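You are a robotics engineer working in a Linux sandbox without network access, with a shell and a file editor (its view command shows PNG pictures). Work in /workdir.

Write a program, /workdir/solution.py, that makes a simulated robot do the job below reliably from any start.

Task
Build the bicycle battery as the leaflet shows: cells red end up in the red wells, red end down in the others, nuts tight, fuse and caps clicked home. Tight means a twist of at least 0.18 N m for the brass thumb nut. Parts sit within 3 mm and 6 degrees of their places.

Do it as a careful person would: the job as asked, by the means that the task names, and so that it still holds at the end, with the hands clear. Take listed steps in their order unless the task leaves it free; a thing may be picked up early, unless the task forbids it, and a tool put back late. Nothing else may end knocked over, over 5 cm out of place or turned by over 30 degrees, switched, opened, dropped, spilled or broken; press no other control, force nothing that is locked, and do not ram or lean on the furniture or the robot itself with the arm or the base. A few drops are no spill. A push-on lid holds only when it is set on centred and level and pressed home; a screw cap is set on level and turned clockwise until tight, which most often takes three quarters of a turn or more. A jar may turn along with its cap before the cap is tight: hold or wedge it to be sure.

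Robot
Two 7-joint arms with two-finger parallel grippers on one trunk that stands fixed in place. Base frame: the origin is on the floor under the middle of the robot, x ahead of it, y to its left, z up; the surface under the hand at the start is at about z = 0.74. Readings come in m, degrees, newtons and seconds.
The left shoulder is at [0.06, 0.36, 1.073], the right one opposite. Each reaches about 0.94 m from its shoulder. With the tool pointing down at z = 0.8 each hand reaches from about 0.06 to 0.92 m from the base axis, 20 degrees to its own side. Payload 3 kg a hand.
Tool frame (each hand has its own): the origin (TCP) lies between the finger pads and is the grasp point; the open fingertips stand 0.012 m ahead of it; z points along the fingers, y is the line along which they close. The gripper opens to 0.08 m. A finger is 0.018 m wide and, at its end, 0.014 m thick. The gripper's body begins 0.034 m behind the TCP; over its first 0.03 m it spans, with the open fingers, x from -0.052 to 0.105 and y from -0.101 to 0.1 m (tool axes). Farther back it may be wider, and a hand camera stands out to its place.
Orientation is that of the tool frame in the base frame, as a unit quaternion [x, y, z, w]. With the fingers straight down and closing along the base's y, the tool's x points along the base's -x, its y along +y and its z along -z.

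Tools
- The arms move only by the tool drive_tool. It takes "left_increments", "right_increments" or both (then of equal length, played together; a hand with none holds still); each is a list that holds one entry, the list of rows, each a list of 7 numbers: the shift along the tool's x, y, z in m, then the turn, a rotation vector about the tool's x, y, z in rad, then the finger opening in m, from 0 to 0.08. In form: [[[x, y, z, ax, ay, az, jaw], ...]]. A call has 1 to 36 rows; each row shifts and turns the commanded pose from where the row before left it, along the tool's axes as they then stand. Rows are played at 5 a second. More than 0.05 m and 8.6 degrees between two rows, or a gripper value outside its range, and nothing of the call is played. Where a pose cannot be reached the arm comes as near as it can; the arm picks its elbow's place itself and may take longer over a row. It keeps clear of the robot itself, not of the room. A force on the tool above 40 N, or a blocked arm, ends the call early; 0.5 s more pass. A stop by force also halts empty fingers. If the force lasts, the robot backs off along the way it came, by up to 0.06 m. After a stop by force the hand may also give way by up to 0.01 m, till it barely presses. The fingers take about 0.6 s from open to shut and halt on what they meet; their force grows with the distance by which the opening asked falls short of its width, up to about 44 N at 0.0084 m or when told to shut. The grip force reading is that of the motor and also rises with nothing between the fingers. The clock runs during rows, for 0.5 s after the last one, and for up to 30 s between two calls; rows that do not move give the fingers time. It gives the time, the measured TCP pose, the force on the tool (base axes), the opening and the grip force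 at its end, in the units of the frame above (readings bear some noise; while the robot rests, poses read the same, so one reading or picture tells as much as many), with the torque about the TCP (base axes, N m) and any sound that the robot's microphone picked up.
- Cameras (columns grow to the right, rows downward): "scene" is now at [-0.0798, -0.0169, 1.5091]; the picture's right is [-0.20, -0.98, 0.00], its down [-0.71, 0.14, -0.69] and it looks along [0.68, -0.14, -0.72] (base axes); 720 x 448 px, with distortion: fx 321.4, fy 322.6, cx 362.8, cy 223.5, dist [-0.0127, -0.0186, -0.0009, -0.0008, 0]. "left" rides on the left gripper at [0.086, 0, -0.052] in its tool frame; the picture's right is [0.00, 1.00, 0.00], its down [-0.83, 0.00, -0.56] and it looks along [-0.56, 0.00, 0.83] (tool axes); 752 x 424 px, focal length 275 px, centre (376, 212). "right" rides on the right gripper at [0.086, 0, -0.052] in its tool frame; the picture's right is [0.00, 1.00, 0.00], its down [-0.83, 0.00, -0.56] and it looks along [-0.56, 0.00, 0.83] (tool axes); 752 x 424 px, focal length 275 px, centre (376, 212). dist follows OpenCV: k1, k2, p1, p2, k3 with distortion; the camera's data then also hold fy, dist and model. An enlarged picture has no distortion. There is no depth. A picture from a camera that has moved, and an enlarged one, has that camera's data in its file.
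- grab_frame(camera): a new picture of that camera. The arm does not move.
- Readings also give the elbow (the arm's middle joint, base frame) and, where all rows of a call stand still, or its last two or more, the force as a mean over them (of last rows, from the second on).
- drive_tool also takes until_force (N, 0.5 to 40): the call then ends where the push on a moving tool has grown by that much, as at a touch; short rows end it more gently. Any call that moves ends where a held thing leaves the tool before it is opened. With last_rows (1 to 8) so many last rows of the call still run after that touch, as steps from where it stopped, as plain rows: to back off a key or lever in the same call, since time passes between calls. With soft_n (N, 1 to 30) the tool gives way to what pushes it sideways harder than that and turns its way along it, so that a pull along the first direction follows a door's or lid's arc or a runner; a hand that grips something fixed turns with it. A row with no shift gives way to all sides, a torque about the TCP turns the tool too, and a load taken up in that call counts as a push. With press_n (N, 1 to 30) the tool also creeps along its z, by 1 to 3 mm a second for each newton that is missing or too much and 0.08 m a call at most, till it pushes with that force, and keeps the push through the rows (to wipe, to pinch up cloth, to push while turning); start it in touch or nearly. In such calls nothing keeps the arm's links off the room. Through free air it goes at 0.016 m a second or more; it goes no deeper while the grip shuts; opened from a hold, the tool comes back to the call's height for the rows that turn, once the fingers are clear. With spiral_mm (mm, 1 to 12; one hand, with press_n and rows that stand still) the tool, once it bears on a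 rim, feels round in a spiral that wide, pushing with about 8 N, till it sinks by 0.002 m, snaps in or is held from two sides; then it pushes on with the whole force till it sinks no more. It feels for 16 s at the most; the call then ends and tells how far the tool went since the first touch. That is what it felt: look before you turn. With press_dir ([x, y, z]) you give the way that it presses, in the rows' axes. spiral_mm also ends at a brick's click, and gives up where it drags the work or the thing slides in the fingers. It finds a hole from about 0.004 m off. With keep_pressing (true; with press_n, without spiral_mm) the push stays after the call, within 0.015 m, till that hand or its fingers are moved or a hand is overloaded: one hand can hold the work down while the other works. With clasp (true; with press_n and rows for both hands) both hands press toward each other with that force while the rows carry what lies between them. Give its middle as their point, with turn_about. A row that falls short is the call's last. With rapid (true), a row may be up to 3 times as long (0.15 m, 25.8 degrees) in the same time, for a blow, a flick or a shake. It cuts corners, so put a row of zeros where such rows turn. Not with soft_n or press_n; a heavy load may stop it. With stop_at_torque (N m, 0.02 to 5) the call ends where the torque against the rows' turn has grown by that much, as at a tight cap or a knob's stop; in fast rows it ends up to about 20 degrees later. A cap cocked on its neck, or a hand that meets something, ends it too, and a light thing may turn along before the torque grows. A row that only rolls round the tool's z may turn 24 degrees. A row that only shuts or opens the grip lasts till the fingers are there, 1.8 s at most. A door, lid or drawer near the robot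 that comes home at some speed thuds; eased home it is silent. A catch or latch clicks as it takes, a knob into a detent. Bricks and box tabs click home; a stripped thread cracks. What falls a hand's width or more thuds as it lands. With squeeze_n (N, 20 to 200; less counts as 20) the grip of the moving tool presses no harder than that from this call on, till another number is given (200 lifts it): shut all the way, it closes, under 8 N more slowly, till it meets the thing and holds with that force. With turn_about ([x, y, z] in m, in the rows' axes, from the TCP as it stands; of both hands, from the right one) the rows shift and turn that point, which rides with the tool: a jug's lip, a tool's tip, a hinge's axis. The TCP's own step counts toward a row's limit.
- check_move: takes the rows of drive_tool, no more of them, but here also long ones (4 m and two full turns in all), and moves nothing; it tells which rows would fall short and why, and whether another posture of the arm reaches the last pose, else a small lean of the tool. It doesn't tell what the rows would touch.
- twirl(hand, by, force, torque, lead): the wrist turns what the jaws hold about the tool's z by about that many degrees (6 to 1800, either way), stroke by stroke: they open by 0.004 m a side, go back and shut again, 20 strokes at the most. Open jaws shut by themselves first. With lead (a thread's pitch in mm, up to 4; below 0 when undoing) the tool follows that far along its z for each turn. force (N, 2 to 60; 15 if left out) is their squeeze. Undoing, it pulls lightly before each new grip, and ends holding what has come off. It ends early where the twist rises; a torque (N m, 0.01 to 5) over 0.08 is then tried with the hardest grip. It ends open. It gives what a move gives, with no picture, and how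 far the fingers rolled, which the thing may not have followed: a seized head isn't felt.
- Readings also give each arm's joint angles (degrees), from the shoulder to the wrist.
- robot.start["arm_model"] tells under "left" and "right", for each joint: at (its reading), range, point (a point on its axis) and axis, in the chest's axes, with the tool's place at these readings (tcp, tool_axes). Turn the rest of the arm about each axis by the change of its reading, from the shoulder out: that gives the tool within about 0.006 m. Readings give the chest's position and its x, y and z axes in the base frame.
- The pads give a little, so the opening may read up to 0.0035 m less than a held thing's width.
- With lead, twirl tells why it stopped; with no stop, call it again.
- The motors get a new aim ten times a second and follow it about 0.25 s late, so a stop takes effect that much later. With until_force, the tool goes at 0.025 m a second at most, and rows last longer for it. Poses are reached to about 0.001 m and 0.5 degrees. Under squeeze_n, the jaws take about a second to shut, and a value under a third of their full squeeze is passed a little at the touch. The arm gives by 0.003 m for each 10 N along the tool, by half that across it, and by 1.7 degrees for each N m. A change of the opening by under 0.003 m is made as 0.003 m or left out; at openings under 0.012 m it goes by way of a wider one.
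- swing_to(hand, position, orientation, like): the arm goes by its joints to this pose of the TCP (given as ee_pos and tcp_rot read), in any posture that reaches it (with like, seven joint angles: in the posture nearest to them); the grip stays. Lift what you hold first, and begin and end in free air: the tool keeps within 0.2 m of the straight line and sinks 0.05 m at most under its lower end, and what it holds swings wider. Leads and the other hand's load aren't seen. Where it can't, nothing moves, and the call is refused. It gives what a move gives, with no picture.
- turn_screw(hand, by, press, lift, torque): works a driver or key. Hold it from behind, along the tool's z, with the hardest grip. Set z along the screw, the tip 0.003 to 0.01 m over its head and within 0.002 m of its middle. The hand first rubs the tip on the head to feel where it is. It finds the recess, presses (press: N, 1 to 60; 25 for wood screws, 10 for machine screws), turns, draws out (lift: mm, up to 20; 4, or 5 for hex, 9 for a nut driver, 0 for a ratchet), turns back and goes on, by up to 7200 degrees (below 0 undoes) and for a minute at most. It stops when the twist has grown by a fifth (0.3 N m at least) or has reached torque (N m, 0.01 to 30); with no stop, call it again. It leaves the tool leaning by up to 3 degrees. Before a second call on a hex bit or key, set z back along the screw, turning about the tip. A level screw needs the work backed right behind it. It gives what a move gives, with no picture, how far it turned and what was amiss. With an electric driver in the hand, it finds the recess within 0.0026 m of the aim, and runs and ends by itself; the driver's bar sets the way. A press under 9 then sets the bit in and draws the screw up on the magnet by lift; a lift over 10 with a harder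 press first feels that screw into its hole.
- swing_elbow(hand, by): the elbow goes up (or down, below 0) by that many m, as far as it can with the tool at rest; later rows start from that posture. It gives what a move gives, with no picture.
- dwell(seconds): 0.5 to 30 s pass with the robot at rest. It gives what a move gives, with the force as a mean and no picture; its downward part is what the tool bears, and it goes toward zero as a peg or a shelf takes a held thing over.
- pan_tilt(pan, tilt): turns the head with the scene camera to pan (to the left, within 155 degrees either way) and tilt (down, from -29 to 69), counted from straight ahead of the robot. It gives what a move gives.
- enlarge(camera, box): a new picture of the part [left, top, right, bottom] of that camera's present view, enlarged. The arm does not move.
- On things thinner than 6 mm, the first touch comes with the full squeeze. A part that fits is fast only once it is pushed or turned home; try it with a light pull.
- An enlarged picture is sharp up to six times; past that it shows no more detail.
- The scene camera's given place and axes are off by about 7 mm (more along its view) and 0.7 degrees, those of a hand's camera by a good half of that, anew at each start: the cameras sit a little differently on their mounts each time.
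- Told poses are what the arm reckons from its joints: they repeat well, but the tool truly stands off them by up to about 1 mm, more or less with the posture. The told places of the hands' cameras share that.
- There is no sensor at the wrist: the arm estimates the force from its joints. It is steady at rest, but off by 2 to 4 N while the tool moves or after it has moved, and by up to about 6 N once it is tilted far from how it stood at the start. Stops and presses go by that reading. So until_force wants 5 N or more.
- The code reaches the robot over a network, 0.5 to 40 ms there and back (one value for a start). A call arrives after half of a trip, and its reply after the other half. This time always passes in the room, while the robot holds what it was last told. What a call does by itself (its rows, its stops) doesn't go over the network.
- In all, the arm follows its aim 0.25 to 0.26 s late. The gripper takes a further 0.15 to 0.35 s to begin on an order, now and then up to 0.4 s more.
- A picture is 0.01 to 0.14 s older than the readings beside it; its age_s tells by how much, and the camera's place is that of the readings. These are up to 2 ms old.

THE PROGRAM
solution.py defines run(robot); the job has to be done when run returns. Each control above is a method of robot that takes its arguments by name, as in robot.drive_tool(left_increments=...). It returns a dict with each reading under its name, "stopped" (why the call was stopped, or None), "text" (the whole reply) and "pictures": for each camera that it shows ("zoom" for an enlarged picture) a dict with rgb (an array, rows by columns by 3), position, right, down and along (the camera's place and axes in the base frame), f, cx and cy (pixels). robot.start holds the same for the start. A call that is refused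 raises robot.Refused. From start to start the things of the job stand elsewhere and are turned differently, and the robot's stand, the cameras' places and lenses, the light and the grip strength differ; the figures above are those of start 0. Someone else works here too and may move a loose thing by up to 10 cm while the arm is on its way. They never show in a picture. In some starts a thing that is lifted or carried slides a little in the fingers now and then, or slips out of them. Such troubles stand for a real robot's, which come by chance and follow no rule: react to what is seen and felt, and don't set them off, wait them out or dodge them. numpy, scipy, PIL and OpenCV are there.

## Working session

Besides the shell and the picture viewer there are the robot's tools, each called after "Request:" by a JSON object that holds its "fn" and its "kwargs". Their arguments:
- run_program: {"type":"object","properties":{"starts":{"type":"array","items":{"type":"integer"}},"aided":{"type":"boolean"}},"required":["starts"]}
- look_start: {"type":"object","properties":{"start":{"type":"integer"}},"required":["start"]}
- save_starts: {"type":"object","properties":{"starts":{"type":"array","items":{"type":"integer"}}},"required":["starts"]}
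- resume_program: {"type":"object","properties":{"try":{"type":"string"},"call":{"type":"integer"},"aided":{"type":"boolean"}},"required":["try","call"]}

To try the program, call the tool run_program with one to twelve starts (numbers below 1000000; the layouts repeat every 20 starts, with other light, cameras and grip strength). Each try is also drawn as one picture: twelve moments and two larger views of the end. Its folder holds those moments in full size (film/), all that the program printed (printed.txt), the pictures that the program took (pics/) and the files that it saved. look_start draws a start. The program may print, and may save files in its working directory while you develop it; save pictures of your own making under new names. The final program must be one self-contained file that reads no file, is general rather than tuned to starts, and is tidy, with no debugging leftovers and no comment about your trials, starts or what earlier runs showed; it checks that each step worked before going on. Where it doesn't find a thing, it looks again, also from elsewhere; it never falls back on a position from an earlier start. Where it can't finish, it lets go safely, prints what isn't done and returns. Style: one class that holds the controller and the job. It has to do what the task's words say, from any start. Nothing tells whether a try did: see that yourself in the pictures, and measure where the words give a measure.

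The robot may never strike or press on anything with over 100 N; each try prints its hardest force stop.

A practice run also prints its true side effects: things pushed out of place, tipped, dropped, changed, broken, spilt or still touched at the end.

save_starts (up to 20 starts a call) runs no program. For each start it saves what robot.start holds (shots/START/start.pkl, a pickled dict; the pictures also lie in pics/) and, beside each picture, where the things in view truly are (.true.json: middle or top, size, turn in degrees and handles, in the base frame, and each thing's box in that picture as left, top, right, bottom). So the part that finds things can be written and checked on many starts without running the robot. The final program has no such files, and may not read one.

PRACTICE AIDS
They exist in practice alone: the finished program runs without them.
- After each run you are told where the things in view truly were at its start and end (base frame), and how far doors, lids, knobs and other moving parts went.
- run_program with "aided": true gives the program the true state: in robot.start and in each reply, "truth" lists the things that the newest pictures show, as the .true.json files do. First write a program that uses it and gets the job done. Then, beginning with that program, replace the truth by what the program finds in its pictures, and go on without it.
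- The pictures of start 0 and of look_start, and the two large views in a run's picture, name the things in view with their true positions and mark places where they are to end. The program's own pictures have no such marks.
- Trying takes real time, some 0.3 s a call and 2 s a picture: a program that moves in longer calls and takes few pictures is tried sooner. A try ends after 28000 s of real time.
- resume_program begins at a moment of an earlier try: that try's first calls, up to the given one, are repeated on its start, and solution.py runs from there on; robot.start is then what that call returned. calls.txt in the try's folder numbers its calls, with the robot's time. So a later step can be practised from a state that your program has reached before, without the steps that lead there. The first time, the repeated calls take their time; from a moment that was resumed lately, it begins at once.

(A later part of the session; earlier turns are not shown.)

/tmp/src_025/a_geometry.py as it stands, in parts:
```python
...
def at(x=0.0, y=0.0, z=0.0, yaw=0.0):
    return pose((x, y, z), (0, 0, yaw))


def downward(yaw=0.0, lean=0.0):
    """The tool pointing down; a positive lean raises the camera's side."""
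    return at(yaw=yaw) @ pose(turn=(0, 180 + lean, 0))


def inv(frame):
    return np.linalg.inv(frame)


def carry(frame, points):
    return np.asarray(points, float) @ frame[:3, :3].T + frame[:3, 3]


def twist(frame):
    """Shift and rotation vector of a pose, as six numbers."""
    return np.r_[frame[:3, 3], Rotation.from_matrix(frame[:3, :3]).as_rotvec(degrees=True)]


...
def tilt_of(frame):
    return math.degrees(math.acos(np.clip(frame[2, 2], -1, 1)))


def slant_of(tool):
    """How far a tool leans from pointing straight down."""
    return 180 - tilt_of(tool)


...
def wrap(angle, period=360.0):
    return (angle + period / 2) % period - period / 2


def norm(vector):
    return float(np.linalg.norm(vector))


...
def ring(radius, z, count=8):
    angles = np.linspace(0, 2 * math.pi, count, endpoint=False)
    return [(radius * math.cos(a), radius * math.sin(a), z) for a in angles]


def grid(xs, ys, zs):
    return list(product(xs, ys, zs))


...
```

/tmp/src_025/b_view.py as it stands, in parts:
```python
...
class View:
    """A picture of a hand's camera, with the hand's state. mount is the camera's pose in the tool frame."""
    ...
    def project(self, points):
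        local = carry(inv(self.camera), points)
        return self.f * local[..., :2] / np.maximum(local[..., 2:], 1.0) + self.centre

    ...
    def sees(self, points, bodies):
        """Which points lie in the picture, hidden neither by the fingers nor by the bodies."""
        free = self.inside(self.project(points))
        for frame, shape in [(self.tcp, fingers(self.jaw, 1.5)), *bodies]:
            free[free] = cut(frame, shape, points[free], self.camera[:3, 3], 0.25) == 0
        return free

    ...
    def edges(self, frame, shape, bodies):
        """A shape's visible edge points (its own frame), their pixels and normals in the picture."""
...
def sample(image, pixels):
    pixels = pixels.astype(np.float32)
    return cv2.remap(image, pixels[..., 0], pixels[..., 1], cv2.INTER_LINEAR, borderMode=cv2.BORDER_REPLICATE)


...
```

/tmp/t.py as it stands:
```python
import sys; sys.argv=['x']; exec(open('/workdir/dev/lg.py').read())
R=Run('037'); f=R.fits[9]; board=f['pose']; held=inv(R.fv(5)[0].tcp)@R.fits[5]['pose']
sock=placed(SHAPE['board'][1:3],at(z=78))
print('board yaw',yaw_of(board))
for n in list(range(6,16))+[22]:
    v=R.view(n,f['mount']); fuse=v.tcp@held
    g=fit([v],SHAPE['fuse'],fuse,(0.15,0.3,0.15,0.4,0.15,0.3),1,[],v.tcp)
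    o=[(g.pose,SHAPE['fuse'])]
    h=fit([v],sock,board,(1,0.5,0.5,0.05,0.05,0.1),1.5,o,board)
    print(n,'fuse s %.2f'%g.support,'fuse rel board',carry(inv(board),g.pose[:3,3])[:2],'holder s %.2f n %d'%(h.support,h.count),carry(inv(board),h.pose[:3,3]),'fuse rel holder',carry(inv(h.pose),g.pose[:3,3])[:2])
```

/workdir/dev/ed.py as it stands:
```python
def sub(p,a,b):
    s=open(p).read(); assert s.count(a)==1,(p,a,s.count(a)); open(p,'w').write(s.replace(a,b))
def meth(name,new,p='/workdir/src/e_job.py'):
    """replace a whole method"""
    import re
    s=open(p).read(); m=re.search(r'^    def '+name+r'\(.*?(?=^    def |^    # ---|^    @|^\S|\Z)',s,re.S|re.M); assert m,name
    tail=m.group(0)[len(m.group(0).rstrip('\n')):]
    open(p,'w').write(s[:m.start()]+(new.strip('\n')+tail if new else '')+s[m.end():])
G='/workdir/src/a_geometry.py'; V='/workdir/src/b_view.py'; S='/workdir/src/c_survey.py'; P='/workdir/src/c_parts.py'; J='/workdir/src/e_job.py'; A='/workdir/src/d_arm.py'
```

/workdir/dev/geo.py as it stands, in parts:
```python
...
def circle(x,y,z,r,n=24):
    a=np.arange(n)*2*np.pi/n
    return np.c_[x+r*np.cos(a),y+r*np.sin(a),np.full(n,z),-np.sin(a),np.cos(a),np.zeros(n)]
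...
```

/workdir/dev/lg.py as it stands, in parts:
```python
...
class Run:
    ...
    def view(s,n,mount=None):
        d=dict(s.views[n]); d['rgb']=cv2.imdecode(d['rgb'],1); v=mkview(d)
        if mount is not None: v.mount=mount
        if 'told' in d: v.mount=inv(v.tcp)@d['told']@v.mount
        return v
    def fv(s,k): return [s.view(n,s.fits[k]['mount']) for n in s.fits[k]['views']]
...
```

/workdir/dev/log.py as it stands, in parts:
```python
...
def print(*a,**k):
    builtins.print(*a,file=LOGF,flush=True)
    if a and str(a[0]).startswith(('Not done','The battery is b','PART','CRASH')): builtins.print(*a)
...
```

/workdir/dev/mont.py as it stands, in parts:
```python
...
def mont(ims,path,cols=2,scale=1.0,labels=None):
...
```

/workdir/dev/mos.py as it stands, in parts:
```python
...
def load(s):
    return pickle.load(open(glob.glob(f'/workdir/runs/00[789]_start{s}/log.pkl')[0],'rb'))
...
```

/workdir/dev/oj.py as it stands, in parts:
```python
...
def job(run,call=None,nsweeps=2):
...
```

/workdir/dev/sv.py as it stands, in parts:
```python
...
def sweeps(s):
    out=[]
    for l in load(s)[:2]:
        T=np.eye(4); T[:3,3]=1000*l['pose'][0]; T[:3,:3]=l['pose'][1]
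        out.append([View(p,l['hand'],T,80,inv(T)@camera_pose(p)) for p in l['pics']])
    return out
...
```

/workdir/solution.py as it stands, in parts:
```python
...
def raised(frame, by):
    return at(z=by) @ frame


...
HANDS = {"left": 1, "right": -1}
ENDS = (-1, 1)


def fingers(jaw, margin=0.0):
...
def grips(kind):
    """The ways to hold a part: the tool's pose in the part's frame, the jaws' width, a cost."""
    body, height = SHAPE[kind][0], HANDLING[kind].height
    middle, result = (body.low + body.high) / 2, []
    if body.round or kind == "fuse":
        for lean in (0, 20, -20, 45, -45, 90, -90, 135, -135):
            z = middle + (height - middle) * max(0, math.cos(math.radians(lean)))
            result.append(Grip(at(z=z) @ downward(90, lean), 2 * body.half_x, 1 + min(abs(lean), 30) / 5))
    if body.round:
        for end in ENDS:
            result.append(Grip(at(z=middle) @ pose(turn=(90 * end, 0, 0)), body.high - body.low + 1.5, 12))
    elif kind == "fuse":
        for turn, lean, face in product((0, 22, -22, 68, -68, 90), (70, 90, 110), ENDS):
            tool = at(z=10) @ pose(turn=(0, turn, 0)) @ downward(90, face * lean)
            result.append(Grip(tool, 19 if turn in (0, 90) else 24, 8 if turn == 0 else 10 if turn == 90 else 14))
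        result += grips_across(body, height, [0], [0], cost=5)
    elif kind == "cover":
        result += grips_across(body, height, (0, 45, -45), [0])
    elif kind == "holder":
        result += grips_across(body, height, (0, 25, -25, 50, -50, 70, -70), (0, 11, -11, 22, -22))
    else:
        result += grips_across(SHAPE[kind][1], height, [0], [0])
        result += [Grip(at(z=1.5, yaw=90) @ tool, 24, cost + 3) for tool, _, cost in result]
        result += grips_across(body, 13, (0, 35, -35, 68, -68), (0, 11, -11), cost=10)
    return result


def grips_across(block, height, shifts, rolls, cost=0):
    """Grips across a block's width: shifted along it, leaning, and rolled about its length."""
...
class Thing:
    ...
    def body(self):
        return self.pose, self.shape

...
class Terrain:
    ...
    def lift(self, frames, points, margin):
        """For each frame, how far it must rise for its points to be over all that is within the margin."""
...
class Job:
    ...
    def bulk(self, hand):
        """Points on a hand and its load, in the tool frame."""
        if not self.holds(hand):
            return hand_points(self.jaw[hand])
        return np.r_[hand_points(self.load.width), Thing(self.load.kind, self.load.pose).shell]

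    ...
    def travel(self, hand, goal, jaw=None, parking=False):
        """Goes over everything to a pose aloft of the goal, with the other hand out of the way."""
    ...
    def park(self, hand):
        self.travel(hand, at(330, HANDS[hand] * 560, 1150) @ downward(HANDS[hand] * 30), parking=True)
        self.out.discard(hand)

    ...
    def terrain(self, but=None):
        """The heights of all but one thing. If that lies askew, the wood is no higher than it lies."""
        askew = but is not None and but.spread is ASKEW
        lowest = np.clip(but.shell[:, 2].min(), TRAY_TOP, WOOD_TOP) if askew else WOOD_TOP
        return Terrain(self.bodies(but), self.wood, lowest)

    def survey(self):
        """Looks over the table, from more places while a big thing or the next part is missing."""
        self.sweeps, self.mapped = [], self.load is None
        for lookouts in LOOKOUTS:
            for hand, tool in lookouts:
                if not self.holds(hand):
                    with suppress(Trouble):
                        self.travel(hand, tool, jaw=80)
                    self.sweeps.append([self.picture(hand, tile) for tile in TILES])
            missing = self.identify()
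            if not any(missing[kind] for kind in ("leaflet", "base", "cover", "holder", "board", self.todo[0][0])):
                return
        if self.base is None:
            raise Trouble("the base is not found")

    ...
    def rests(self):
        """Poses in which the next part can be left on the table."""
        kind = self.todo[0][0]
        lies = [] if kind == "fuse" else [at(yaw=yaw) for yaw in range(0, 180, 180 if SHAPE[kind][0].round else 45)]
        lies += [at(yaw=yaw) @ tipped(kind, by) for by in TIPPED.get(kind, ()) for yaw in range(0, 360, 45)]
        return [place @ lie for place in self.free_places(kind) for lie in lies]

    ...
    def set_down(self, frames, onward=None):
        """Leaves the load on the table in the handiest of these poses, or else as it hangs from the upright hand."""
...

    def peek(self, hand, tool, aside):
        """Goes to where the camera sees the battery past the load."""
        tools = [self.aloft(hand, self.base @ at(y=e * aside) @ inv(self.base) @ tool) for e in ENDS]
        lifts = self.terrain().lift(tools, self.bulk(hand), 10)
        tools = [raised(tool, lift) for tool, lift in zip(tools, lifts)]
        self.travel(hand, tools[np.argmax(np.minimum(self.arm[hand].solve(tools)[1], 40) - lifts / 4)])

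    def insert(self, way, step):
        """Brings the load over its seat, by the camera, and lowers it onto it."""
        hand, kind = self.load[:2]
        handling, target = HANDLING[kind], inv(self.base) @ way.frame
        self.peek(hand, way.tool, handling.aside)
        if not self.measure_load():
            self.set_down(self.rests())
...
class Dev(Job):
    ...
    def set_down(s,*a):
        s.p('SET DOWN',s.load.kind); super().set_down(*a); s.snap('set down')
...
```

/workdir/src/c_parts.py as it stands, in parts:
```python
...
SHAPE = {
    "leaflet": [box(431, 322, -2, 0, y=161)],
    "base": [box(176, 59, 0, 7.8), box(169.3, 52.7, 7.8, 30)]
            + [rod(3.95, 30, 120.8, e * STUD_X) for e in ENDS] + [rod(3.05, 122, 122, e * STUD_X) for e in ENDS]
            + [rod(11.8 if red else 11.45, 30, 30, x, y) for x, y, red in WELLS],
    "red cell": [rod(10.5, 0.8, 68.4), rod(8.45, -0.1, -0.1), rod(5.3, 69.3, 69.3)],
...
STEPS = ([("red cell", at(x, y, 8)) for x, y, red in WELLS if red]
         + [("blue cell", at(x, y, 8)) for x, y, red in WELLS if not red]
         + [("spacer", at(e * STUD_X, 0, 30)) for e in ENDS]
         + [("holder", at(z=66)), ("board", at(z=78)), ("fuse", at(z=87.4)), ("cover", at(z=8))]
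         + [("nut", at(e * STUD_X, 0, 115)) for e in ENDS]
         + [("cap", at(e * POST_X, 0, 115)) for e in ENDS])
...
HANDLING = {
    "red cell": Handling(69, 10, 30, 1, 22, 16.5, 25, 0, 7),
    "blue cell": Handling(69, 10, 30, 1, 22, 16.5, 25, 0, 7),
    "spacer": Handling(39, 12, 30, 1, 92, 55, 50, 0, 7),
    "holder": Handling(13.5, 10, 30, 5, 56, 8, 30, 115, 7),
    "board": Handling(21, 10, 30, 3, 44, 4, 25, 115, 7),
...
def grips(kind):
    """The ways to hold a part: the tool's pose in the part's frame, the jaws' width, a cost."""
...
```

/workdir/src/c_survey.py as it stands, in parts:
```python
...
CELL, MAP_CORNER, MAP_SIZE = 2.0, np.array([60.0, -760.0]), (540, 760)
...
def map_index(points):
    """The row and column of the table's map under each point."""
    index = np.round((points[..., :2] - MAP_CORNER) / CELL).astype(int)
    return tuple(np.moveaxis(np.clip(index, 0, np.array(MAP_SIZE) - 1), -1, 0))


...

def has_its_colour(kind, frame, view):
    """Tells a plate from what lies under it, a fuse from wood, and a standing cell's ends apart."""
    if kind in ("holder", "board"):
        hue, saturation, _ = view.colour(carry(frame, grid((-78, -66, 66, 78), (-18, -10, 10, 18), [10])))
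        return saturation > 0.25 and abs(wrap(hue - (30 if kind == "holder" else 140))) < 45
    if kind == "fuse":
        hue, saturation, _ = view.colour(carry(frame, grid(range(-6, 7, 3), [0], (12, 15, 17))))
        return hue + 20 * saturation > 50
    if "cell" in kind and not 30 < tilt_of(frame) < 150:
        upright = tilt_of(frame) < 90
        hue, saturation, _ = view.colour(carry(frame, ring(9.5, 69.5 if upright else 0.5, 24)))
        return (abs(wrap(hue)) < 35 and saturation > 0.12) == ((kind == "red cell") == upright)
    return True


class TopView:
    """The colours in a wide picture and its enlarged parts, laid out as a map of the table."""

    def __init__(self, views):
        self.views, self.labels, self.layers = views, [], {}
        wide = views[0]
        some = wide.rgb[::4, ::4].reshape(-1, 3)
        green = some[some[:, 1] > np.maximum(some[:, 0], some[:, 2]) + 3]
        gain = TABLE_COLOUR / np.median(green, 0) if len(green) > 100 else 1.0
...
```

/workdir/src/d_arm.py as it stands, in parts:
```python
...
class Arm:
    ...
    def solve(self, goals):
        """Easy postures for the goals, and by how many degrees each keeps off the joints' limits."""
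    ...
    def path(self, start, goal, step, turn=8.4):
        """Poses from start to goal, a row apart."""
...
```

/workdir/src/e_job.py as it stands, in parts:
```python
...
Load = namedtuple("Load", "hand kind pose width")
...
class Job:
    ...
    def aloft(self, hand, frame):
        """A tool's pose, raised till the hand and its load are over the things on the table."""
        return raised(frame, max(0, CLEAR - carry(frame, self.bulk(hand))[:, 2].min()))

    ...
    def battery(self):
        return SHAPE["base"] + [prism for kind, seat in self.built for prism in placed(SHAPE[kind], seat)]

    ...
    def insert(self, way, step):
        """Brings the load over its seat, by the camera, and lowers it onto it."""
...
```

```bash
cd /workdir && ./mk && cp dev/oj.py /tmp/t.py && cat >> /tmp/t.py <<'E'
import collections
def kind_of(shape):
    for k,s in SHAPE.items():
        if len(s)==len(shape) and all(np.allclose(np.array(a,float),np.array(b,float),atol=.3) for a,b in zip(s,shape)): return k
def share(kind,frame,view):
    def cols(p):
        p=carry(frame,p); p=p[view.sees(p,[])]
        if not len(p): return np.zeros(0),np.zeros(0)
        hsv=cv2.cvtColor(sample(cv2.blur(view.rgb,(3,3)),view.project(p)[None])/255,cv2.COLOR_RGB2HSV)[0]
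        return hsv[:,0],hsv[:,1]
    if kind in('holder','board'):
        h,s=cols(grid((-78,-66,66,78),(-18,-10,10,18),[10])); g=(s>.25)&(abs(wrap(h-(30 if kind=='holder' else 140)))<45)
    elif kind=='fuse':
        h,s=cols(grid(range(-6,7,3),[0],(12,15,17))); g=h+20*s>50
    elif 'cell' in kind and not 30<tilt_of(frame)<150:
        up=tilt_of(frame)<90; h,s=cols(ring(9.5,69.5 if up else .5,24)); g=((abs(wrap(h))<35)&(s>.12))==((kind=='red cell')==up)
    else: return None
    return len(g),g.mean() if len(g) else -1
res=collections.defaultdict(list)
for d in sorted(glob.glob('runs/02[6-9]*')+glob.glob('runs/0[34]*')):
    try: R=Run(d[5:])
    except Exception as e: continue
    for k,f in enumerate(R.fits):
        if f['tag'] in('look_closely','find_on_seat') and f['support']>.55:
            kind=kind_of(f['shape'])
            if kind in('holder','board','fuse') or kind and 'cell' in kind:
                v=R.fv(k)[-1]; s=share(kind,f['pose'],v)
                if s: res[kind.split()[-1],f['tag'],bool(has_its_colour(kind,f['pose'],v))].append((round(s[1],2),s[0],d[5:8]+d[14:],k))
for k,v in sorted(res.items()):
    v.sort(); print(k,len(v),v[:8] if k[2] else v[::-1][:14], 'min n',min(x[1] for x in v))
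E
time python3 /tmp/t.py
```

```text
('board', 'find_on_seat', False) 9 [(np.float64(0.0), 14, '042125', 279), (np.float64(0.0), 14, '042125', 266), (np.float64(0.0), 14, '042124', 1191), (np.float64(0.0), 14, '042124', 307), (np.float64(0.0), 12, '042125', 390), (np.float64(0.0), 12, '042125', 361), (np.float64(0.0), 12, '042125', 327), (np.float64(0.0), 12, '042125', 308), (np.float64(0.0), 12, '042124', 731)] min n 12
('board', 'find_on_seat', True) 10 [(np.float64(0.67), 12, '042128', 244), (np.float64(0.83), 12, '042123', 241), (np.float64(0.94), 16, '042133', 217), (np.float64(0.94), 16, '042134', 330), (np.float64(1.0), 12, '042127', 208), (np.float64(1.0), 12, '042129', 208), (np.float64(1.0), 12, '042131', 237), (np.float64(1.0), 14, '042126', 226)] min n 12
('board', 'look_closely', False) 4 [(np.float64(0.67), 12, '042124', 1494), (np.float64(0.67), 12, '042124', 304), (np.float64(0.67), 12, '042124', 300), (np.float64(0.67), 12, '042124', 292)] min n 12
('board', 'look_closely', True) 57 [(np.float64(0.67), 12, '042124', 296), (np.float64(0.69), 16, '042124', 290), (np.float64(0.75), 12, '028120', 331), (np.float64(0.75), 16, '042124', 298), (np.float64(0.81), 16, '042130', 222), (np.float64(0.83), 12, '042127', 203), (np.float64(0.83), 12, '042129', 203), (np.float64(0.88), 16, '042124', 294)] min n 12
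('cell', 'find_on_seat', False) 13 [(np.float64(0.75), 24, '042125', 179), (np.float64(0.75), 24, '042124', 237), (np.float64(0.54), 24, '042128', 147), (np.float64(0.38), 24, '042134', 95), (np.float64(0.38), 24, '042131', 138), (np.float64(0.38), 24, '042131', 109), (np.float64(0.38), 24, '042131', 92), (np.float64(0.38), 24, '042130', 101), (np.float64(0.33), 24, '042133', 169), (np.float64(0.33), 24, '042132', 80), (np.float64(0.33), 24, '042127', 105), (np.float64(0.29), 24, '042133', 86), (np.float64(0.25), 24, '042130', 113)] min n 24
('cell', 'find_on_seat', True) 147 [(np.float64(0.29), 24, '042124', 137), (np.float64(0.33), 24, '042124', 189), (np.float64(0.33), 24, '042125', 106), (np.float64(0.38), 24, '042134', 113), (np.float64(0.42), 24, '042124', 149), (np.float64(0.42), 24, '042129', 128), (np.float64(0.42), 24, '042130', 87), (np.float64(0.42), 24, '042131', 48)] min n 24
('cell', 'look_closely', True) 494 [(np.float64(0.58), 24, '028111', 83), (np.float64(0.67), 24, '042131', 75), (np.float64(0.71), 24, '028120', 75), (np.float64(0.83), 24, '028122', 72), (np.float64(0.88), 24, '028111', 39), (np.float64(0.88), 24, '028112', 39), (np.float64(0.88), 24, '028112', 63), (np.float64(0.92), 24, '028115', 88)] min n 24
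('fuse', 'find_on_seat', True) 52 [(np.float64(0.93), 15, '042126', 281), (np.float64(1.0), 15, '040120', 13), (np.float64(1.0), 15, '040120', 16), (np.float64(1.0), 15, '040120', 17), (np.float64(1.0), 15, '041114', 11), (np.float64(1.0), 15, '041114', 12), (np.float64(1.0), 15, '041114', 13), (np.float64(1.0), 15, '041114', 23)] min n 15
('fuse', 'look_closely', False) 6 [(np.float64(0.47), 15, '028115', 265), (np.float64(0.27), 15, '028115', 261), (np.float64(0.27), 15, '028115', 257), (np.float64(0.27), 15, '028115', 253), (np.float64(0.0), 15, '038120', 408), (np.float64(0.0), 15, '038120', 291)] min n 15
('fuse', 'look_closely', True) 112 [(np.float64(0.73), 15, '034114', 8), (np.float64(0.87), 15, '041114', 3), (np.float64(0.93), 15, '039114', 3), (np.float64(1.0), 15, '028111', 265), (np.float64(1.0), 15, '028112', 192), (np.float64(1.0), 15, '028112', 194), (np.float64(1.0), 15, '028112', 196), (np.float64(1.0), 15, '028112', 199)] min n 15
('holder', 'find_on_seat', True) 12 [(np.float64(1.0), 8, '042124', 287), (np.float64(1.0), 16, '042123', 231), (np.float64(1.0), 16, '042125', 257), (np.float64(1.0), 16, '042126', 216), (np.float64(1.0), 16, '042127', 198), (np.float64(1.0), 16, '042128', 234), (np.float64(1.0), 16, '042129', 198), (np.float64(1.0), 16, '042130', 219)] min n 8
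('holder', 'look_closely', True) 63 [(np.float64(0.81), 16, '028118', 279), (np.float64(1.0), 8, '028114', 233), (np.float64(1.0), 8, '042124', 282), (np.float64(1.0), 11, '028114', 229), (np.float64(1.0), 12, '028120', 315), (np.float64(1.0), 12, '042129', 191), (np.float64(1.0), 12, '042130', 212), (np.float64(1.0), 13, '028114', 227)] min n 8
real	0m8.237s
user	0m6.486s
sys	0m0.613s
```

```bash
cd /workdir && python3 - <<'E'
s=open('/tmp/t.py').read()
s=s.replace("if f['tag'] in('look_closely','find_on_seat') and f['support']>.55:","if f['tag'] in('look_closely','find_on_seat') and f['support']>.55 and f['support']>=max(g['support'] for g in R.fits[max(k-6,0):k+6] if g['tag']==f['tag'] and g['views']==f['views']):").replace("round(s[1],2)","round(float(s[1]),2)")
open('/tmp/t.py','w').write(s)
E
time python3 /tmp/t.py | grep cell
```

```text
('cell', 'find_on_seat', True) 121 [(0.71, 24, '042126', 74), (0.75, 24, '042132', 91), (0.79, 24, '042130', 112), (0.79, 24, '042132', 79), (0.79, 24, '042133', 85), (0.83, 24, '042131', 108), (0.88, 24, '042129', 91), (0.88, 24, '042131', 125)] min n 24
('cell', 'look_closely', True) 494 [(0.58, 24, '028111', 83), (0.67, 24, '042131', 75), (0.71, 24, '028120', 75), (0.83, 24, '028122', 72), (0.88, 24, '028111', 39), (0.88, 24, '028112', 39), (0.88, 24, '028112', 63), (0.92, 24, '028115', 88)] min n 24
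real	0m6.119s
user	0m6.084s
sys	0m0.200s
```

```bash
cd /workdir && python3 - <<'E'
import sys; sys.path.insert(0,'dev')
from ed import *
meth('colour','''
    def colours(self, points):
        """The hues and the saturations at those of the points that are in view."""
        rgb = sample(cv2.blur(self.rgb, (3, 3)), self.project(points)[None])
        return cv2.cvtColor(rgb / 255, cv2.COLOR_RGB2HSV)[0, :, :2][self.sees(points, [])].T
''',V)
s=open(S).read()
a=s.index('def has_its_colour'); b=s.index('class TopView')
s=s[:a]+'''def has_its_colour(kind, frame, view):
    """Tells a plate from what lies under it, a fuse from wood, and a standing cell's ends apart."""
    if kind in ("holder", "board"):
        hue, saturation = view.colours(carry(frame, grid((-78, -66, 66, 78), (-18, -10, 10, 18), [10])))
        votes, least = (saturation > 0.25) & (abs(wrap(hue - (30 if kind == "holder" else 140))) < 45), 0.3
    elif kind == "fuse":
        hue, saturation = view.colours(carry(frame, grid(range(-6, 7, 3), [0], (12, 15, 17))))
        votes, least = hue + 20 * saturation > 50, 0.5
    elif "cell" in kind and not 30 < tilt_of(frame) < 150:
        upright = tilt_of(frame) < 90
        hue, saturation = view.colours(carry(frame, ring(9.5, 69.5 if upright else 0.5, 24)))
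        votes, least = ((abs(wrap(hue)) < 35) & (saturation > 0.12)) == ((kind == "red cell") == upright), 0.5
    else:
        return True
    return votes.sum() >= least * len(votes)


'''+s[b:]
open(S,'w').write(s)
E
grep -n "\.colour(" src/*.py dev/*.py; ./mk && python3 /tmp/t.py | cut -c1-200
cp dev/oj.py /tmp/t2.py; cat >> /tmp/t2.py <<'E'
j=job('042_start125',408)
R=Run('042_start125'); v=R.view(165); 
for z in (1150,1250,1300,1350):
    for x,y in ((330,560),(300,560),(380,560)):
        t=at(x,y,z)@downward(30); q,r=j.arm['left'].solve([t]); print(x,y,z,q[0].round(),r.round())
im=np.zeros(MAP_SIZE+(3,),np.uint8); im[j.free]=(0,120,0); im[j.wood]=(160,100,40)
for p in ((330,560),(330,-560),(910,550),(910,-550)): i,k=map_index(np.array(p,float)); cv2.circle(im,(int(k),int(i)),3,(255,255,255),-1)
cv2.imwrite('v/a.png',im[::-1,::-1,::-1])
E
python3 /tmp/t2.py
```

```text
('board', 'find_on_seat', False) 9 [(0.0, 14, '042125', 279), (0.0, 14, '042125', 266), (0.0, 14, '042124', 1191), (0.0, 14, '042124', 307), (0.0, 12, '042125', 390), (0.0, 12, '042125', 361), (0.0, 1
('board', 'find_on_seat', True) 10 [(0.67, 12, '042128', 244), (0.83, 12, '042123', 241), (0.94, 16, '042133', 217), (0.94, 16, '042134', 330), (1.0, 12, '042127', 208), (1.0, 12, '042129', 208), (1.0
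('board', 'look_closely', True) 61 [(0.67, 12, '042124', 292), (0.67, 12, '042124', 296), (0.67, 12, '042124', 300), (0.67, 12, '042124', 304), (0.67, 12, '042124', 1494), (0.69, 16, '042124', 290), (
('cell', 'find_on_seat', True) 121 [(0.71, 24, '042126', 74), (0.75, 24, '042132', 91), (0.79, 24, '042130', 112), (0.79, 24, '042132', 79), (0.79, 24, '042133', 85), (0.83, 24, '042131', 108), (0.88,
('cell', 'look_closely', True) 494 [(0.58, 24, '028111', 83), (0.67, 24, '042131', 75), (0.71, 24, '028120', 75), (0.83, 24, '028122', 72), (0.88, 24, '028111', 39), (0.88, 24, '028112', 39), (0.88, 2
('fuse', 'find_on_seat', True) 34 [(0.93, 15, '042126', 281), (1.0, 15, '040120', 13), (1.0, 15, '040120', 16), (1.0, 15, '041114', 13), (1.0, 15, '041114', 23), (1.0, 15, '041114', 38), (1.0, 15, '04
('fuse', 'look_closely', False) 6 [(0.47, 15, '028115', 265), (0.27, 15, '028115', 261), (0.27, 15, '028115', 257), (0.27, 15, '028115', 253), (0.0, 15, '038120', 408), (0.0, 15, '038120', 291)] min n
('fuse', 'look_closely', True) 112 [(0.73, 15, '034114', 8), (0.87, 15, '041114', 3), (0.93, 15, '039114', 3), (1.0, 15, '028111', 265), (1.0, 15, '028112', 192), (1.0, 15, '028112', 194), (1.0, 15, '
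('holder', 'find_on_seat', True) 12 [(1.0, 8, '042124', 287), (1.0, 16, '042123', 231), (1.0, 16, '042125', 257), (1.0, 16, '042126', 216), (1.0, 16, '042127', 198), (1.0, 16, '042128', 234), (1.0, 16
('holder', 'look_closely', True) 63 [(0.81, 16, '028118', 279), (1.0, 8, '028114', 233), (1.0, 8, '042124', 282), (1.0, 11, '028114', 229), (1.0, 12, '028120', 315), (1.0, 12, '042129', 191), (1.0, 12
330 560 1150 [-37. -41.   0. 144.  -0.  77.  -7.] [30.]
300 560 1150 [-40. -46.   0. 147.  -0.  78. -10.] [27.]
380 560 1150 [-32. -33.   0. 139.  -0.  74.  -2.] [35.]
330 560 1250 [-37. -39.   0. 128.  -0.  91.  -7.] [46.]
300 560 1250 [-40. -43.   0. 131.  -0.  92. -10.] [43.]
380 560 1250 [-32. -32.   0. 123.  -0.  88.  -2.] [51.]
330 560 1300 [-37. -37.   0. 119.  -0.  97.  -7.] [55.]
300 560 1300 [-40. -40.   0. 122.  -0.  99. -10.] [52.]
380 560 1300 [-32. -30.   0. 114.  -0.  95.  -2.] [60.]
330 560 1350 [-37. -33.   0. 109.  -0. 104.  -7.] [65.]
300 560 1350 [-40. -37.   0. 111.  -0. 105. -10.] [62.]
380 560 1350 [-32. -27.   0. 104.  -0. 103.  -2.] [70.]
```

View /workdir/v/a.png

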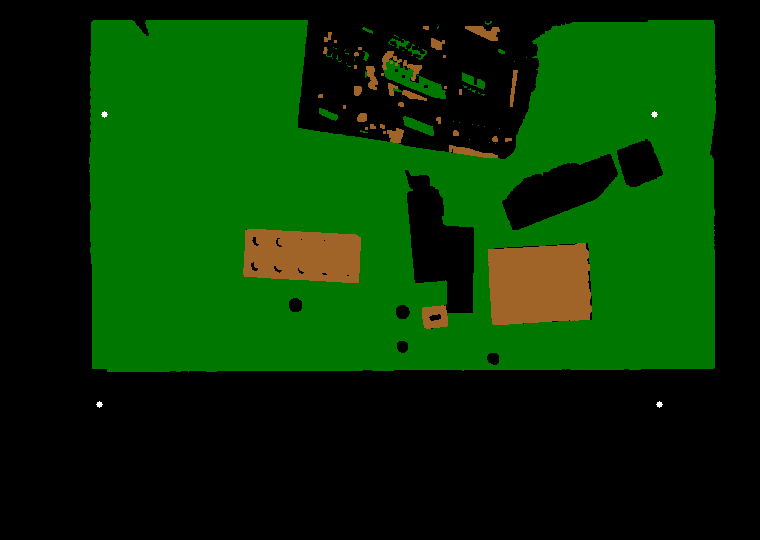

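```bash
cd /workdir && cp dev/oj.py /tmp/t2.py; cat >> /tmp/t2.py <<'E'
j=job('042_start125',408)
lens=pickle.load(open('/workdir/shots/0/start.pkl','rb'))['pictures']['right']
base=j.base
for kind,n in (('holder',12),('board',13),('cover',15)):
    j.built=STEPS[:n]; seat=base@STEPS[n][1]; H=HANDLING[kind]; out=[]
    for g in grips(kind):
        tool=seat@g.tool
        if slant_of(tool)>H.lean: continue
        j.load=Load('right',kind,inv(g.tool),g.width); j.jaw['right']=0
        cs=[]
        for dx,dy in ((0,-1),(0,1),(0,0),(0,-.55),(0,.55),(1,0),(-1,0)):
            t=j.aloft('right',base@at(dx*H.aside,dy*H.aside)@inv(base)@tool)
            v=View(lens,'right',t,g.width,j.mount['right'])
            cs.append(len(v.edges(base,j.battery(),[(t@j.load.pose,SHAPE[kind])])[0]))
        out.append((max(cs[:2]),cs,twist(inv(downward())@g.tool)[3:].round().tolist(),g.tool[:3,3].round().tolist()))
    out.sort(); print(kind,len(out)); [print('  ',o) for o in out[:7]+out[-2:]]
    print('  worst of pair',sorted(min(o[1][:2]) for o in out)[:20])
E
python3 /tmp/t2.py
```

```text
holder 147
   (0, [0, 0, 0, 0, 0, 0, 0], [-11.0, -24.0, 2.0], [25.0, 0.0, 12.0])
   (0, [0, 0, 0, 0, 0, 0, 0], [-11.0, -24.0, 2.0], [50.0, 0.0, 12.0])
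   (0, [0, 0, 0, 0, 0, 0, 0], [-11.0, -24.0, 2.0], [70.0, 0.0, 12.0])
   (3, [3, 0, 0, 0, 0, 0, 0], [11.0, -24.0, -2.0], [25.0, 0.0, 12.0])
   (3, [3, 0, 0, 0, 0, 0, 0], [11.0, -24.0, -2.0], [50.0, 0.0, 12.0])
   (3, [3, 0, 0, 0, 0, 0, 0], [11.0, -24.0, -2.0], [70.0, 0.0, 12.0])
   (31, [31, 30, 0, 0, 0, 0, 0], [0.0, -24.0, 0.0], [25.0, 0.0, 17.0])
   (608, [435, 608, 0, 108, 412, 0, 0], [-11.0, 24.0, -2.0], [25.0, 0.0, 12.0])
   (608, [608, 420, 0, 415, 103, 0, 0], [11.0, 24.0, 2.0], [25.0, 0.0, 12.0])
  worst of pair [0, 0, 0, 0, 0, 0, 0, 0, 0, 3, 3, 3, 28, 28, 28, 29, 29, 29, 30, 30]
board 65
   (95, [95, 83, 0, 22, 19, 0, 0], [0.0, -24.0, 0.0], [68.0, 0.0, 16.0])
   (134, [134, 113, 0, 22, 19, 0, 0], [0.0, -24.0, 0.0], [35.0, 0.0, 16.0])
   (162, [59, 162, 454, 199, 358, 473, 473], [-0.0, 0.0, -90.0], [0.0, 0.0, 22.0])
   (177, [137, 177, 0, 22, 82, 0, 0], [-11.0, -12.0, 1.0], [68.0, 0.0, 10.0])
   (185, [185, 131, 0, 100, 17, 0, 0], [11.0, -12.0, -1.0], [68.0, 0.0, 10.0])
   (207, [203, 207, 0, 94, 78, 0, 26], [0.0, -12.0, 0.0], [68.0, 0.0, 15.0])
   (211, [211, 209, 47, 91, 90, 26, 0], [0.0, -24.0, 0.0], [0.0, 0.0, 16.0])
   (518, [518, 518, 62, 289, 283, 19, 26], [0.0, 0.0, 0.0], [0.0, 0.0, 21.0])
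   (526, [523, 526, 350, 494, 497, 215, 190], [0.0, -24.0, 0.0], [-68.0, 0.0, 16.0])
  worst of pair [0, 0, 49, 59, 60, 83, 113, 131, 137, 177, 179, 203, 207, 209, 219, 242, 256, 261, 262, 264]
cover 15
   (0, [0, 0, 0, 0, 0, 0, 0], [0.0, -24.0, 0.0], [45.0, 0.0, 104.0])
   (2, [2, 1, 0, 0, 0, 0, 0], [0.0, -24.0, 0.0], [0.0, 0.0, 104.0])
   (25, [25, 16, 0, 0, 0, 0, 0], [0.0, -12.0, 0.0], [45.0, 0.0, 103.0])
   (28, [28, 19, 0, 0, 0, 0, 0], [0.0, -12.0, 0.0], [0.0, 0.0, 103.0])
   (194, [194, 182, 0, 0, 0, 0, 0], [0.0, 0.0, 0.0], [45.0, 0.0, 101.0])
   (286, [286, 267, 0, 0, 0, 0, 0], [0.0, 0.0, 0.0], [0.0, 0.0, 101.0])
   (339, [338, 339, 53, 149, 146, 224, 0], [0.0, 24.0, 0.0], [-45.0, 0.0, 104.0])
   (423, [423, 415, 84, 227, 219, 89, 0], [0.0, 0.0, 0.0], [-45.0, 0.0, 101.0])
   (440, [438, 440, 90, 269, 265, 54, 0], [0.0, -12.0, 0.0], [-45.0, 0.0, 103.0])
  worst of pair [0, 1, 16, 19, 182, 267, 338, 345, 357, 364, 399, 399, 403, 415, 438]
```

```bash
cd /workdir && sed -i 's/for dx,dy in ((0,-1),(0,1),(0,0),(0,-.55),(0,.55),(1,0),(-1,0)):/for dx,dy in ((0,-1),(0,1),(0,0),(.8,-1),(.8,1),(-.8,-1),(-.8,1),(0,-1.6),(0,1.6),(1.6,-1),(-1.6,-1)):/' /tmp/t2.py && sed -i 's/out\[:7\]+out\[-2:\]/out[:9]/' /tmp/t2.py && python3 /tmp/t2.py
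```

```text
holder 147
   (0, [0, 0, 0, 0, 0, 0, 0, 28, 12, 0, 0], [-11.0, -24.0, 2.0], [25.0, 0.0, 12.0])
   (0, [0, 0, 0, 0, 0, 0, 0, 29, 0, 0, 0], [-11.0, -24.0, 2.0], [50.0, 0.0, 12.0])
   (0, [0, 0, 0, 0, 0, 0, 0, 29, 0, 0, 0], [-11.0, -24.0, 2.0], [70.0, 0.0, 12.0])
   (3, [3, 0, 0, 0, 0, 3, 0, 0, 28, 0, 3], [11.0, -24.0, -2.0], [50.0, 0.0, 12.0])
   (3, [3, 0, 0, 0, 0, 3, 0, 0, 28, 0, 3], [11.0, -24.0, -2.0], [70.0, 0.0, 12.0])
   (3, [3, 0, 0, 0, 0, 6, 0, 6, 28, 0, 3], [11.0, -24.0, -2.0], [25.0, 0.0, 12.0])
   (31, [31, 30, 0, 0, 0, 30, 29, 25, 27, 0, 28], [0.0, -24.0, 0.0], [70.0, 0.0, 17.0])
   (31, [31, 30, 0, 0, 0, 43, 44, 50, 52, 0, 28], [0.0, -24.0, 0.0], [50.0, 0.0, 17.0])
   (31, [31, 30, 0, 1, 2, 58, 57, 122, 127, 0, 28], [0.0, -24.0, 0.0], [25.0, 0.0, 17.0])
  worst of pair [0, 0, 0, 0, 0, 0, 0, 0, 0, 3, 3, 3, 28, 28, 28, 29, 29, 29, 30, 30]
board 65
   (95, [95, 83, 0, 0, 0, 196, 164, 50, 48, 0, 186], [0.0, -24.0, 0.0], [68.0, 0.0, 16.0])
   (134, [134, 113, 0, 11, 5, 229, 200, 142, 134, 0, 176], [0.0, -24.0, 0.0], [35.0, 0.0, 16.0])
   (162, [59, 162, 454, 121, 152, 117, 160, 94, 0, 253, 257], [-0.0, 0.0, -90.0], [0.0, 0.0, 22.0])
   (177, [137, 177, 0, 0, 3, 270, 342, 220, 67, 0, 194], [-11.0, -12.0, 1.0], [68.0, 0.0, 10.0])
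   (185, [185, 131, 0, 2, 0, 358, 259, 67, 223, 0, 318], [11.0, -12.0, -1.0], [68.0, 0.0, 10.0])
   (207, [203, 207, 0, 0, 6, 368, 372, 131, 151, 0, 273], [0.0, -12.0, 0.0], [68.0, 0.0, 15.0])
   (211, [211, 209, 47, 118, 113, 209, 178, 231, 237, 0, 143], [0.0, -24.0, 0.0], [0.0, 0.0, 16.0])
   (219, [219, 0, 510, 221, 0, 223, 0, 31, 0, 285, 285], [-9.0, -9.0, -90.0], [0.0, 0.0, 24.0])
   (239, [179, 239, 0, 61, 41, 253, 364, 288, 134, 0, 148], [-11.0, -12.0, 1.0], [35.0, 0.0, 10.0])
  worst of pair [0, 0, 49, 59, 60, 83, 113, 131, 137, 177, 179, 203, 207, 209, 219, 242, 256, 261, 262, 264]
cover 15
   (0, [0, 0, 0, 0, 0, 0, 0, 0, 0, 0, 0], [0.0, -24.0, 0.0], [45.0, 0.0, 104.0])
   (2, [2, 1, 0, 0, 0, 0, 0, 1, 3, 0, 0], [0.0, -24.0, 0.0], [0.0, 0.0, 104.0])
   (25, [25, 16, 0, 0, 0, 49, 28, 82, 78, 0, 24], [0.0, -12.0, 0.0], [45.0, 0.0, 103.0])
   (28, [28, 19, 0, 31, 27, 50, 28, 176, 165, 0, 24], [0.0, -12.0, 0.0], [0.0, 0.0, 103.0])
   (194, [194, 182, 0, 9, 18, 276, 257, 236, 246, 0, 97], [0.0, 0.0, 0.0], [45.0, 0.0, 101.0])
   (286, [286, 267, 0, 82, 77, 213, 196, 353, 362, 0, 55], [0.0, 0.0, 0.0], [0.0, 0.0, 101.0])
   (339, [338, 339, 53, 380, 388, 59, 57, 423, 425, 155, 0], [0.0, 24.0, 0.0], [-45.0, 0.0, 104.0])
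   (350, [345, 350, 24, 60, 62, 266, 259, 257, 267, 0, 29], [0.0, -24.0, 0.0], [-45.0, 0.0, 104.0])
   (371, [371, 357, 0, 138, 136, 315, 299, 340, 345, 0, 54], [0.0, 12.0, 0.0], [45.0, 0.0, 103.0])
  worst of pair [0, 1, 16, 19, 182, 267, 338, 345, 357, 364, 399, 399, 403, 415, 438]
```

```bash
cd /workdir && cp dev/oj.py /tmp/t2.py; cat >> /tmp/t2.py <<'E'
j=job('042_start125',408)
lens=pickle.load(open('/workdir/shots/0/start.pkl','rb'))['pictures']['right']
base=j.base
for kind,n in (('holder',12),('board',13),('cover',15)):
    j.built=STEPS[:n]; seat=base@STEPS[n][1]; H=HANDLING[kind]; out=[]
    for g in grips(kind):
        tool=seat@g.tool
        if slant_of(tool)>H.lean: continue
        j.load=Load('right',kind,inv(g.tool),g.width); j.jaw['right']=0
        cs=[]
        for dx,dy in ((0,-1),(0,1),(0,0)):
            t=j.aloft('right',base@at(dx*H.aside,dy*H.aside)@inv(base)@tool)
            v=View(lens,'right',t,g.width,j.mount['right'])
            cs.append(len(v.edges(base,j.battery(),[(t@j.load.pose,SHAPE[kind])])[0]))
        eye=carry(g.tool,(86,0,-52)); b=SHAPE[kind][0]
        gap=norm(np.maximum(np.abs(eye-(0,0,(b.high+b.low)/2))-(b.half_x,b.half_y,(b.high-b.low)/2),0))
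        out.append((max(cs),round(gap),round(eye[2]-b.high),round(eye[0])))
    print(kind,sorted(out)[:34]); print(' by gap',sorted((o[1],o[0]) for o in out)[:40])
E
python3 /tmp/t2.py
```

```text
holder [(0, 12, 12, -75), (0, 12, 12, -50), (0, 12, 12, -30), (3, 12, 12, -75), (3, 12, 12, -50), (3, 12, 12, -30), (31, 17, 17, -75), (31, 17, 17, -50), (31, 17, 17, -30), (79, 19, 12, -100), (83, 19, 12, -100), (93, 23, 17, -100), (94, 24, 24, -25), (95, 24, 24, -25), (131, 24, 24, -45), (138, 24, 24, -45), (170, 31, 31, -25), (174, 31, 31, -25), (182, 24, 24, -70), (189, 24, 24, -70), (211, 36, 36, -25), (213, 31, 31, -45), (217, 31, 31, -45), (242, 40, 40, -16), (251, 40, 40, -16), (254, 36, 36, -45), (256, 26, 24, -95), (261, 31, 31, -70), (262, 26, 24, -95), (262, 97, 87, -127), (266, 31, 31, -70), (305, 36, 36, -70), (309, 40, 40, -36), (310, 91, 81, -127)]
 by gap [(12, 0), (12, 0), (12, 0), (12, 3), (12, 3), (12, 3), (17, 31), (17, 31), (17, 31), (19, 79), (19, 83), (23, 93), (24, 94), (24, 95), (24, 131), (24, 138), (24, 182), (24, 189), (26, 256), (26, 262), (31, 170), (31, 174), (31, 213), (31, 217), (31, 261), (31, 266), (32, 325), (32, 330), (36, 211), (36, 254), (36, 305), (38, 360), (40, 242), (40, 251), (40, 309), (40, 312), (40, 375), (40, 389), (40, 439), (40, 440)]
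board [(95, 21, 21, -32), (134, 21, 21, -65), (177, 34, 34, -27), (185, 34, 34, -27), (207, 40, 40, -27), (211, 27, 21, -100), (239, 34, 34, -60), (248, 34, 34, -60), (250, 100, 91, -125), (267, 40, 40, -60), (272, 33, 29, -100), (287, 51, 51, -18), (295, 51, 51, -18), (312, 57, 57, -18), (322, 95, 75, -141), (324, 36, 34, -95), (326, 36, 34, -95), (331, 91, 91, -92), (332, 41, 40, -95), (335, 98, 85, 0), (344, 91, 70, -141), (346, 91, 70, -141), (351, 70, 70, -5), (355, 70, 70, -5), (370, 51, 51, -51), (373, 49, 48, -95), (382, 51, 51, -51), (385, 57, 57, -51), (387, 75, 75, -5), (401, 91, 91, -57), (405, 88, 51, -154), (407, 80, 75, -108), (407, 88, 51, -154), (413, 91, 57, -154)]
 by gap [(21, 95), (21, 134), (27, 211), (33, 272), (34, 177), (34, 185), (34, 239), (34, 248), (36, 324), (36, 326), (40, 207), (40, 267), (41, 332), (49, 373), (51, 287), (51, 295), (51, 370), (51, 382), (52, 475), (52, 477), (56, 450), (57, 312), (57, 385), (57, 485), (58, 483), (58, 492), (61, 496), (64, 447), (64, 448), (65, 518), (69, 474), (70, 351), (70, 355), (70, 429), (70, 433), (70, 449), (70, 451), (74, 416), (74, 429), (75, 387)]
cover [(0, 10, 10, -55), (2, 15, 10, -100), (25, 29, 29, -50), (28, 29, 29, -95), (194, 46, 46, -41), (286, 46, 46, -86), (339, 81, 80, -102), (350, 58, 10, -145), (371, 64, 64, -28), (379, 64, 64, -73), (401, 80, 80, -57), (403, 80, 80, -12), (406, 71, 64, -118), (423, 63, 46, -131), (440, 59, 29, -140)]
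 by gap [(10, 0), (15, 2), (29, 25), (29, 28), (46, 194), (46, 286), (58, 350), (59, 440), (63, 423), (64, 371), (64, 379), (71, 406), (80, 401), (80, 403), (81, 339)]
```

```bash
cd /workdir && python3 - <<'E'
import sys; sys.path.insert(0,'dev')
from ed import *
sub(P,'''ENDS = (-1, 1)
''','''ENDS = (-1, 1)
EYE = (86, 0, -52)  # the camera's place in the tool frame
''')
sub(P,'''        result += grips_across(body, 13, (0, 35, -35, 68, -68), (0, 11, -11), cost=10)
    return result
''','''        result += grips_across(body, 13, (0, 35, -35, 68, -68), (0, 11, -11), cost=10)
    eyes = np.abs([carry(grip.tool, EYE) - (0, 0, middle) for grip in result])
    gaps = np.maximum(eyes - (body.half_x, body.half_y, body.high - middle), 0)
    return [grip for grip, gap in zip(result, gaps) if norm(gap) > 30]
''')
sub(P,'''    """The ways to hold a part: the tool's pose in the part's frame, the jaws' width, a cost."""''',
'''    """The ways to hold a part, well off the camera: the tool's pose in the part's frame, the jaws' width, a cost."""''')
meth('peek','''
    def peek(self, hand, tool, aside):
        """Goes to where the camera sees the battery past the load."""
        tools = [self.aloft(hand, self.base @ at(y=y) @ inv(self.base) @ tool) for y in {-aside, 0, aside}]
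        lifts = self.terrain().lift(tools, self.bulk(hand), 10)
        tools = [raised(tool, lift) for tool, lift in zip(tools, lifts)]
        views = [View(self.lens[hand], hand, tool, self.load.width, self.mount[hand]) for tool in tools]
        seen = [len(view.edges(self.base, self.battery(), [(view.tcp @ self.load.pose, SHAPE[self.load.kind])])[0])
                for view in views]
        rooms = self.arm[hand].solve(tools)[1]
        self.travel(hand, tools[np.argmax(np.minimum(seen, 300) / 4 + np.minimum(rooms, 40) - 99 * (rooms < 3)
                                          - lifts / 4)])
''')
sub(J,'at(330, HANDS[hand] * 560, 1150)','at(330, HANDS[hand] * 560, 1280)')
sub(J,'''        """Looks over the table, from more places while a big thing or the next part is missing."""
''','''        """Looks over the table, from more places while a big thing or the next part is missing."""
        if self.load:
            with suppress(Trouble):
                self.set_down(self.rests())
''')
E
./mk; python3 /tmp/t2.py | cut -c1-200; awk 'length>120' src/*.py; python3 - <<'E'
exec(open('/workdir/solution.py').read())
for k in HANDLING: print(k,len(grips(k)))
E
```

```text
holder [(170, 31, 31, -25), (174, 31, 31, -25), (211, 36, 36, -25), (213, 31, 31, -45), (217, 31, 31, -45), (242, 40, 40, -16), (251, 40, 40, -16), (254, 36, 36, -45), (261, 31, 31, -70), (262, 97, 87
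 by gap [(31, 170), (31, 174), (31, 213), (31, 217), (31, 261), (31, 266), (32, 325), (32, 330), (36, 211), (36, 254), (36, 305), (38, 360), (40, 242), (40, 251), (40, 309), (40, 312), (40, 375), (40,
board [(177, 34, 34, -27), (185, 34, 34, -27), (207, 40, 40, -27), (239, 34, 34, -60), (248, 34, 34, -60), (250, 100, 91, -125), (267, 40, 40, -60), (272, 33, 29, -100), (287, 51, 51, -18), (295, 51, 
 by gap [(33, 272), (34, 177), (34, 185), (34, 239), (34, 248), (36, 324), (36, 326), (40, 207), (40, 267), (41, 332), (49, 373), (51, 287), (51, 295), (51, 370), (51, 382), (52, 475), (52, 477), (56,
cover [(194, 46, 46, -41), (286, 46, 46, -86), (339, 81, 80, -102), (350, 58, 10, -145), (371, 64, 64, -28), (379, 64, 64, -73), (401, 80, 80, -57), (403, 80, 80, -12), (406, 71, 64, -118), (423, 63, 
 by gap [(46, 194), (46, 286), (58, 350), (59, 440), (63, 423), (64, 371), (64, 379), (71, 406), (80, 401), (80, 403), (81, 339)]
red cell 11
blue cell 11
spacer 11
holder 247
board 124
fuse 54
cover 19
nut 11
cap 11
```

```bash
cd /workdir && grep -n "" runs/028_start113/log.txt | grep -vE "fit#" | sed -n '/GRASP cover/,+14p' | cut -c1-250; cp dev/oj.py /tmp/t2.py; cat >> /tmp/t2.py <<'E'
R=Run('028_start113'); print([(c,t) for c,t,b in R.states][-22:])
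j=job('028_start113',457,2); print([v.n for s in j.sweeps for v in s])
mont([u8(j.sweeps[0][0]),u8(j.sweeps[1][0])],'/workdir/v/a.png',cols=2,scale=1)
E
python3 /tmp/t2.py
```

```text
407:[693s c433] GRASP cover right at [ 656.61 -358.42  793.62] tilt 0 slant 0 grip [  0.   0. 101.] q [ 36.  34. -37. 116.  31.  40.  54.]
408:      play c434 grasp right ok=True {'squeeze_n': 40} z=841.7 err=[ 0.1 -0.2  0.2] rot=[ 0.07  0.09 -0.  ] F=[-1.1, -1.5, 0.3] T=[-0.03, 0.07, 0.04] jaw=59.5/25N None
410:[698s c436] INSERT cover [0. 0.] cost 0.2 lift 0.0 slant 1 held [-0.57  0.    0.41]
411:      >> ['heard: thud']
412:      play c437 travel right ok=False {} z=1037.3 err=[ 0.3  -0.6  -0.43] rot=[ 0.04 -0.32  0.  ] F=[-0.1, -0.2, -1.1] T=[-0.09, 0.13, -0.08] jaw=31.0/0N stopped in row 3 (right hand): the held thing left the tool; the commanded pose is now the
413:[701s c438]    swing right [46.2, 15.1, -49.4, 110.3, 12.8, 60.6, 65.9] -> [1.0, 10.2, -1.0, 110.5, -0.1, 59.7, 74.6]
414:cover: it slipped out of the fingers
415:[718s c457] identify 7s missing {'cover': 1} base (array([611.89,  -7.61]), 21.9)
416:      lea61(858,-3) nut100(503,178) cap96(462,-123) cap95(409,93) nut93(438,49)
417:[734s c474] identify 13s missing {'cover': 1} base (array([611.32,  -7.88]), 21.9)
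418:      lea61(858,-3) nut100(503,178) cap96(462,-123) cap95(409,93) nut93(438,49)
419:[756s c491] identify 21s missing {'cover': 1} base (array([611.32,  -7.86]), 21.9)
420:      lea61(858,-3) nut100(503,178) cap96(462,-123) cap95(409,93) nut94(438,50)
421:[785s c502]    swing left [2.0, -46.6, -26.3, 135.6, -18.8, 88.0, 13.6] -> [-36.8, -40.3, 0.3, 136.4, 0.1, 84.0, -7.0]
422:[787s c510] identify 25s missing {'cover': 1} base (array([611.32,  -7.87]), 21.9)
[(568, 'identify'), (585, 'identify'), (607, 'identify'), (624, 'identify'), (641, 'identify'), (660, 'identify'), (683, 'identify'), (700, 'identify'), (717, 'identify'), (734, 'identify'), (756, 'identify'), (773, 'identify'), (790, 'identify'), (807, 'identify'), (829, 'identify'), (846, 'identify'), (863, 'identify'), (880, 'identify'), (902, 'identify'), (919, 'identify'), (936, 'identify'), (957, 'identify')]
[171, 172, 173, 174, 175, 176, 177, 178, 179, 180, 181, 182, 183, 184]
```

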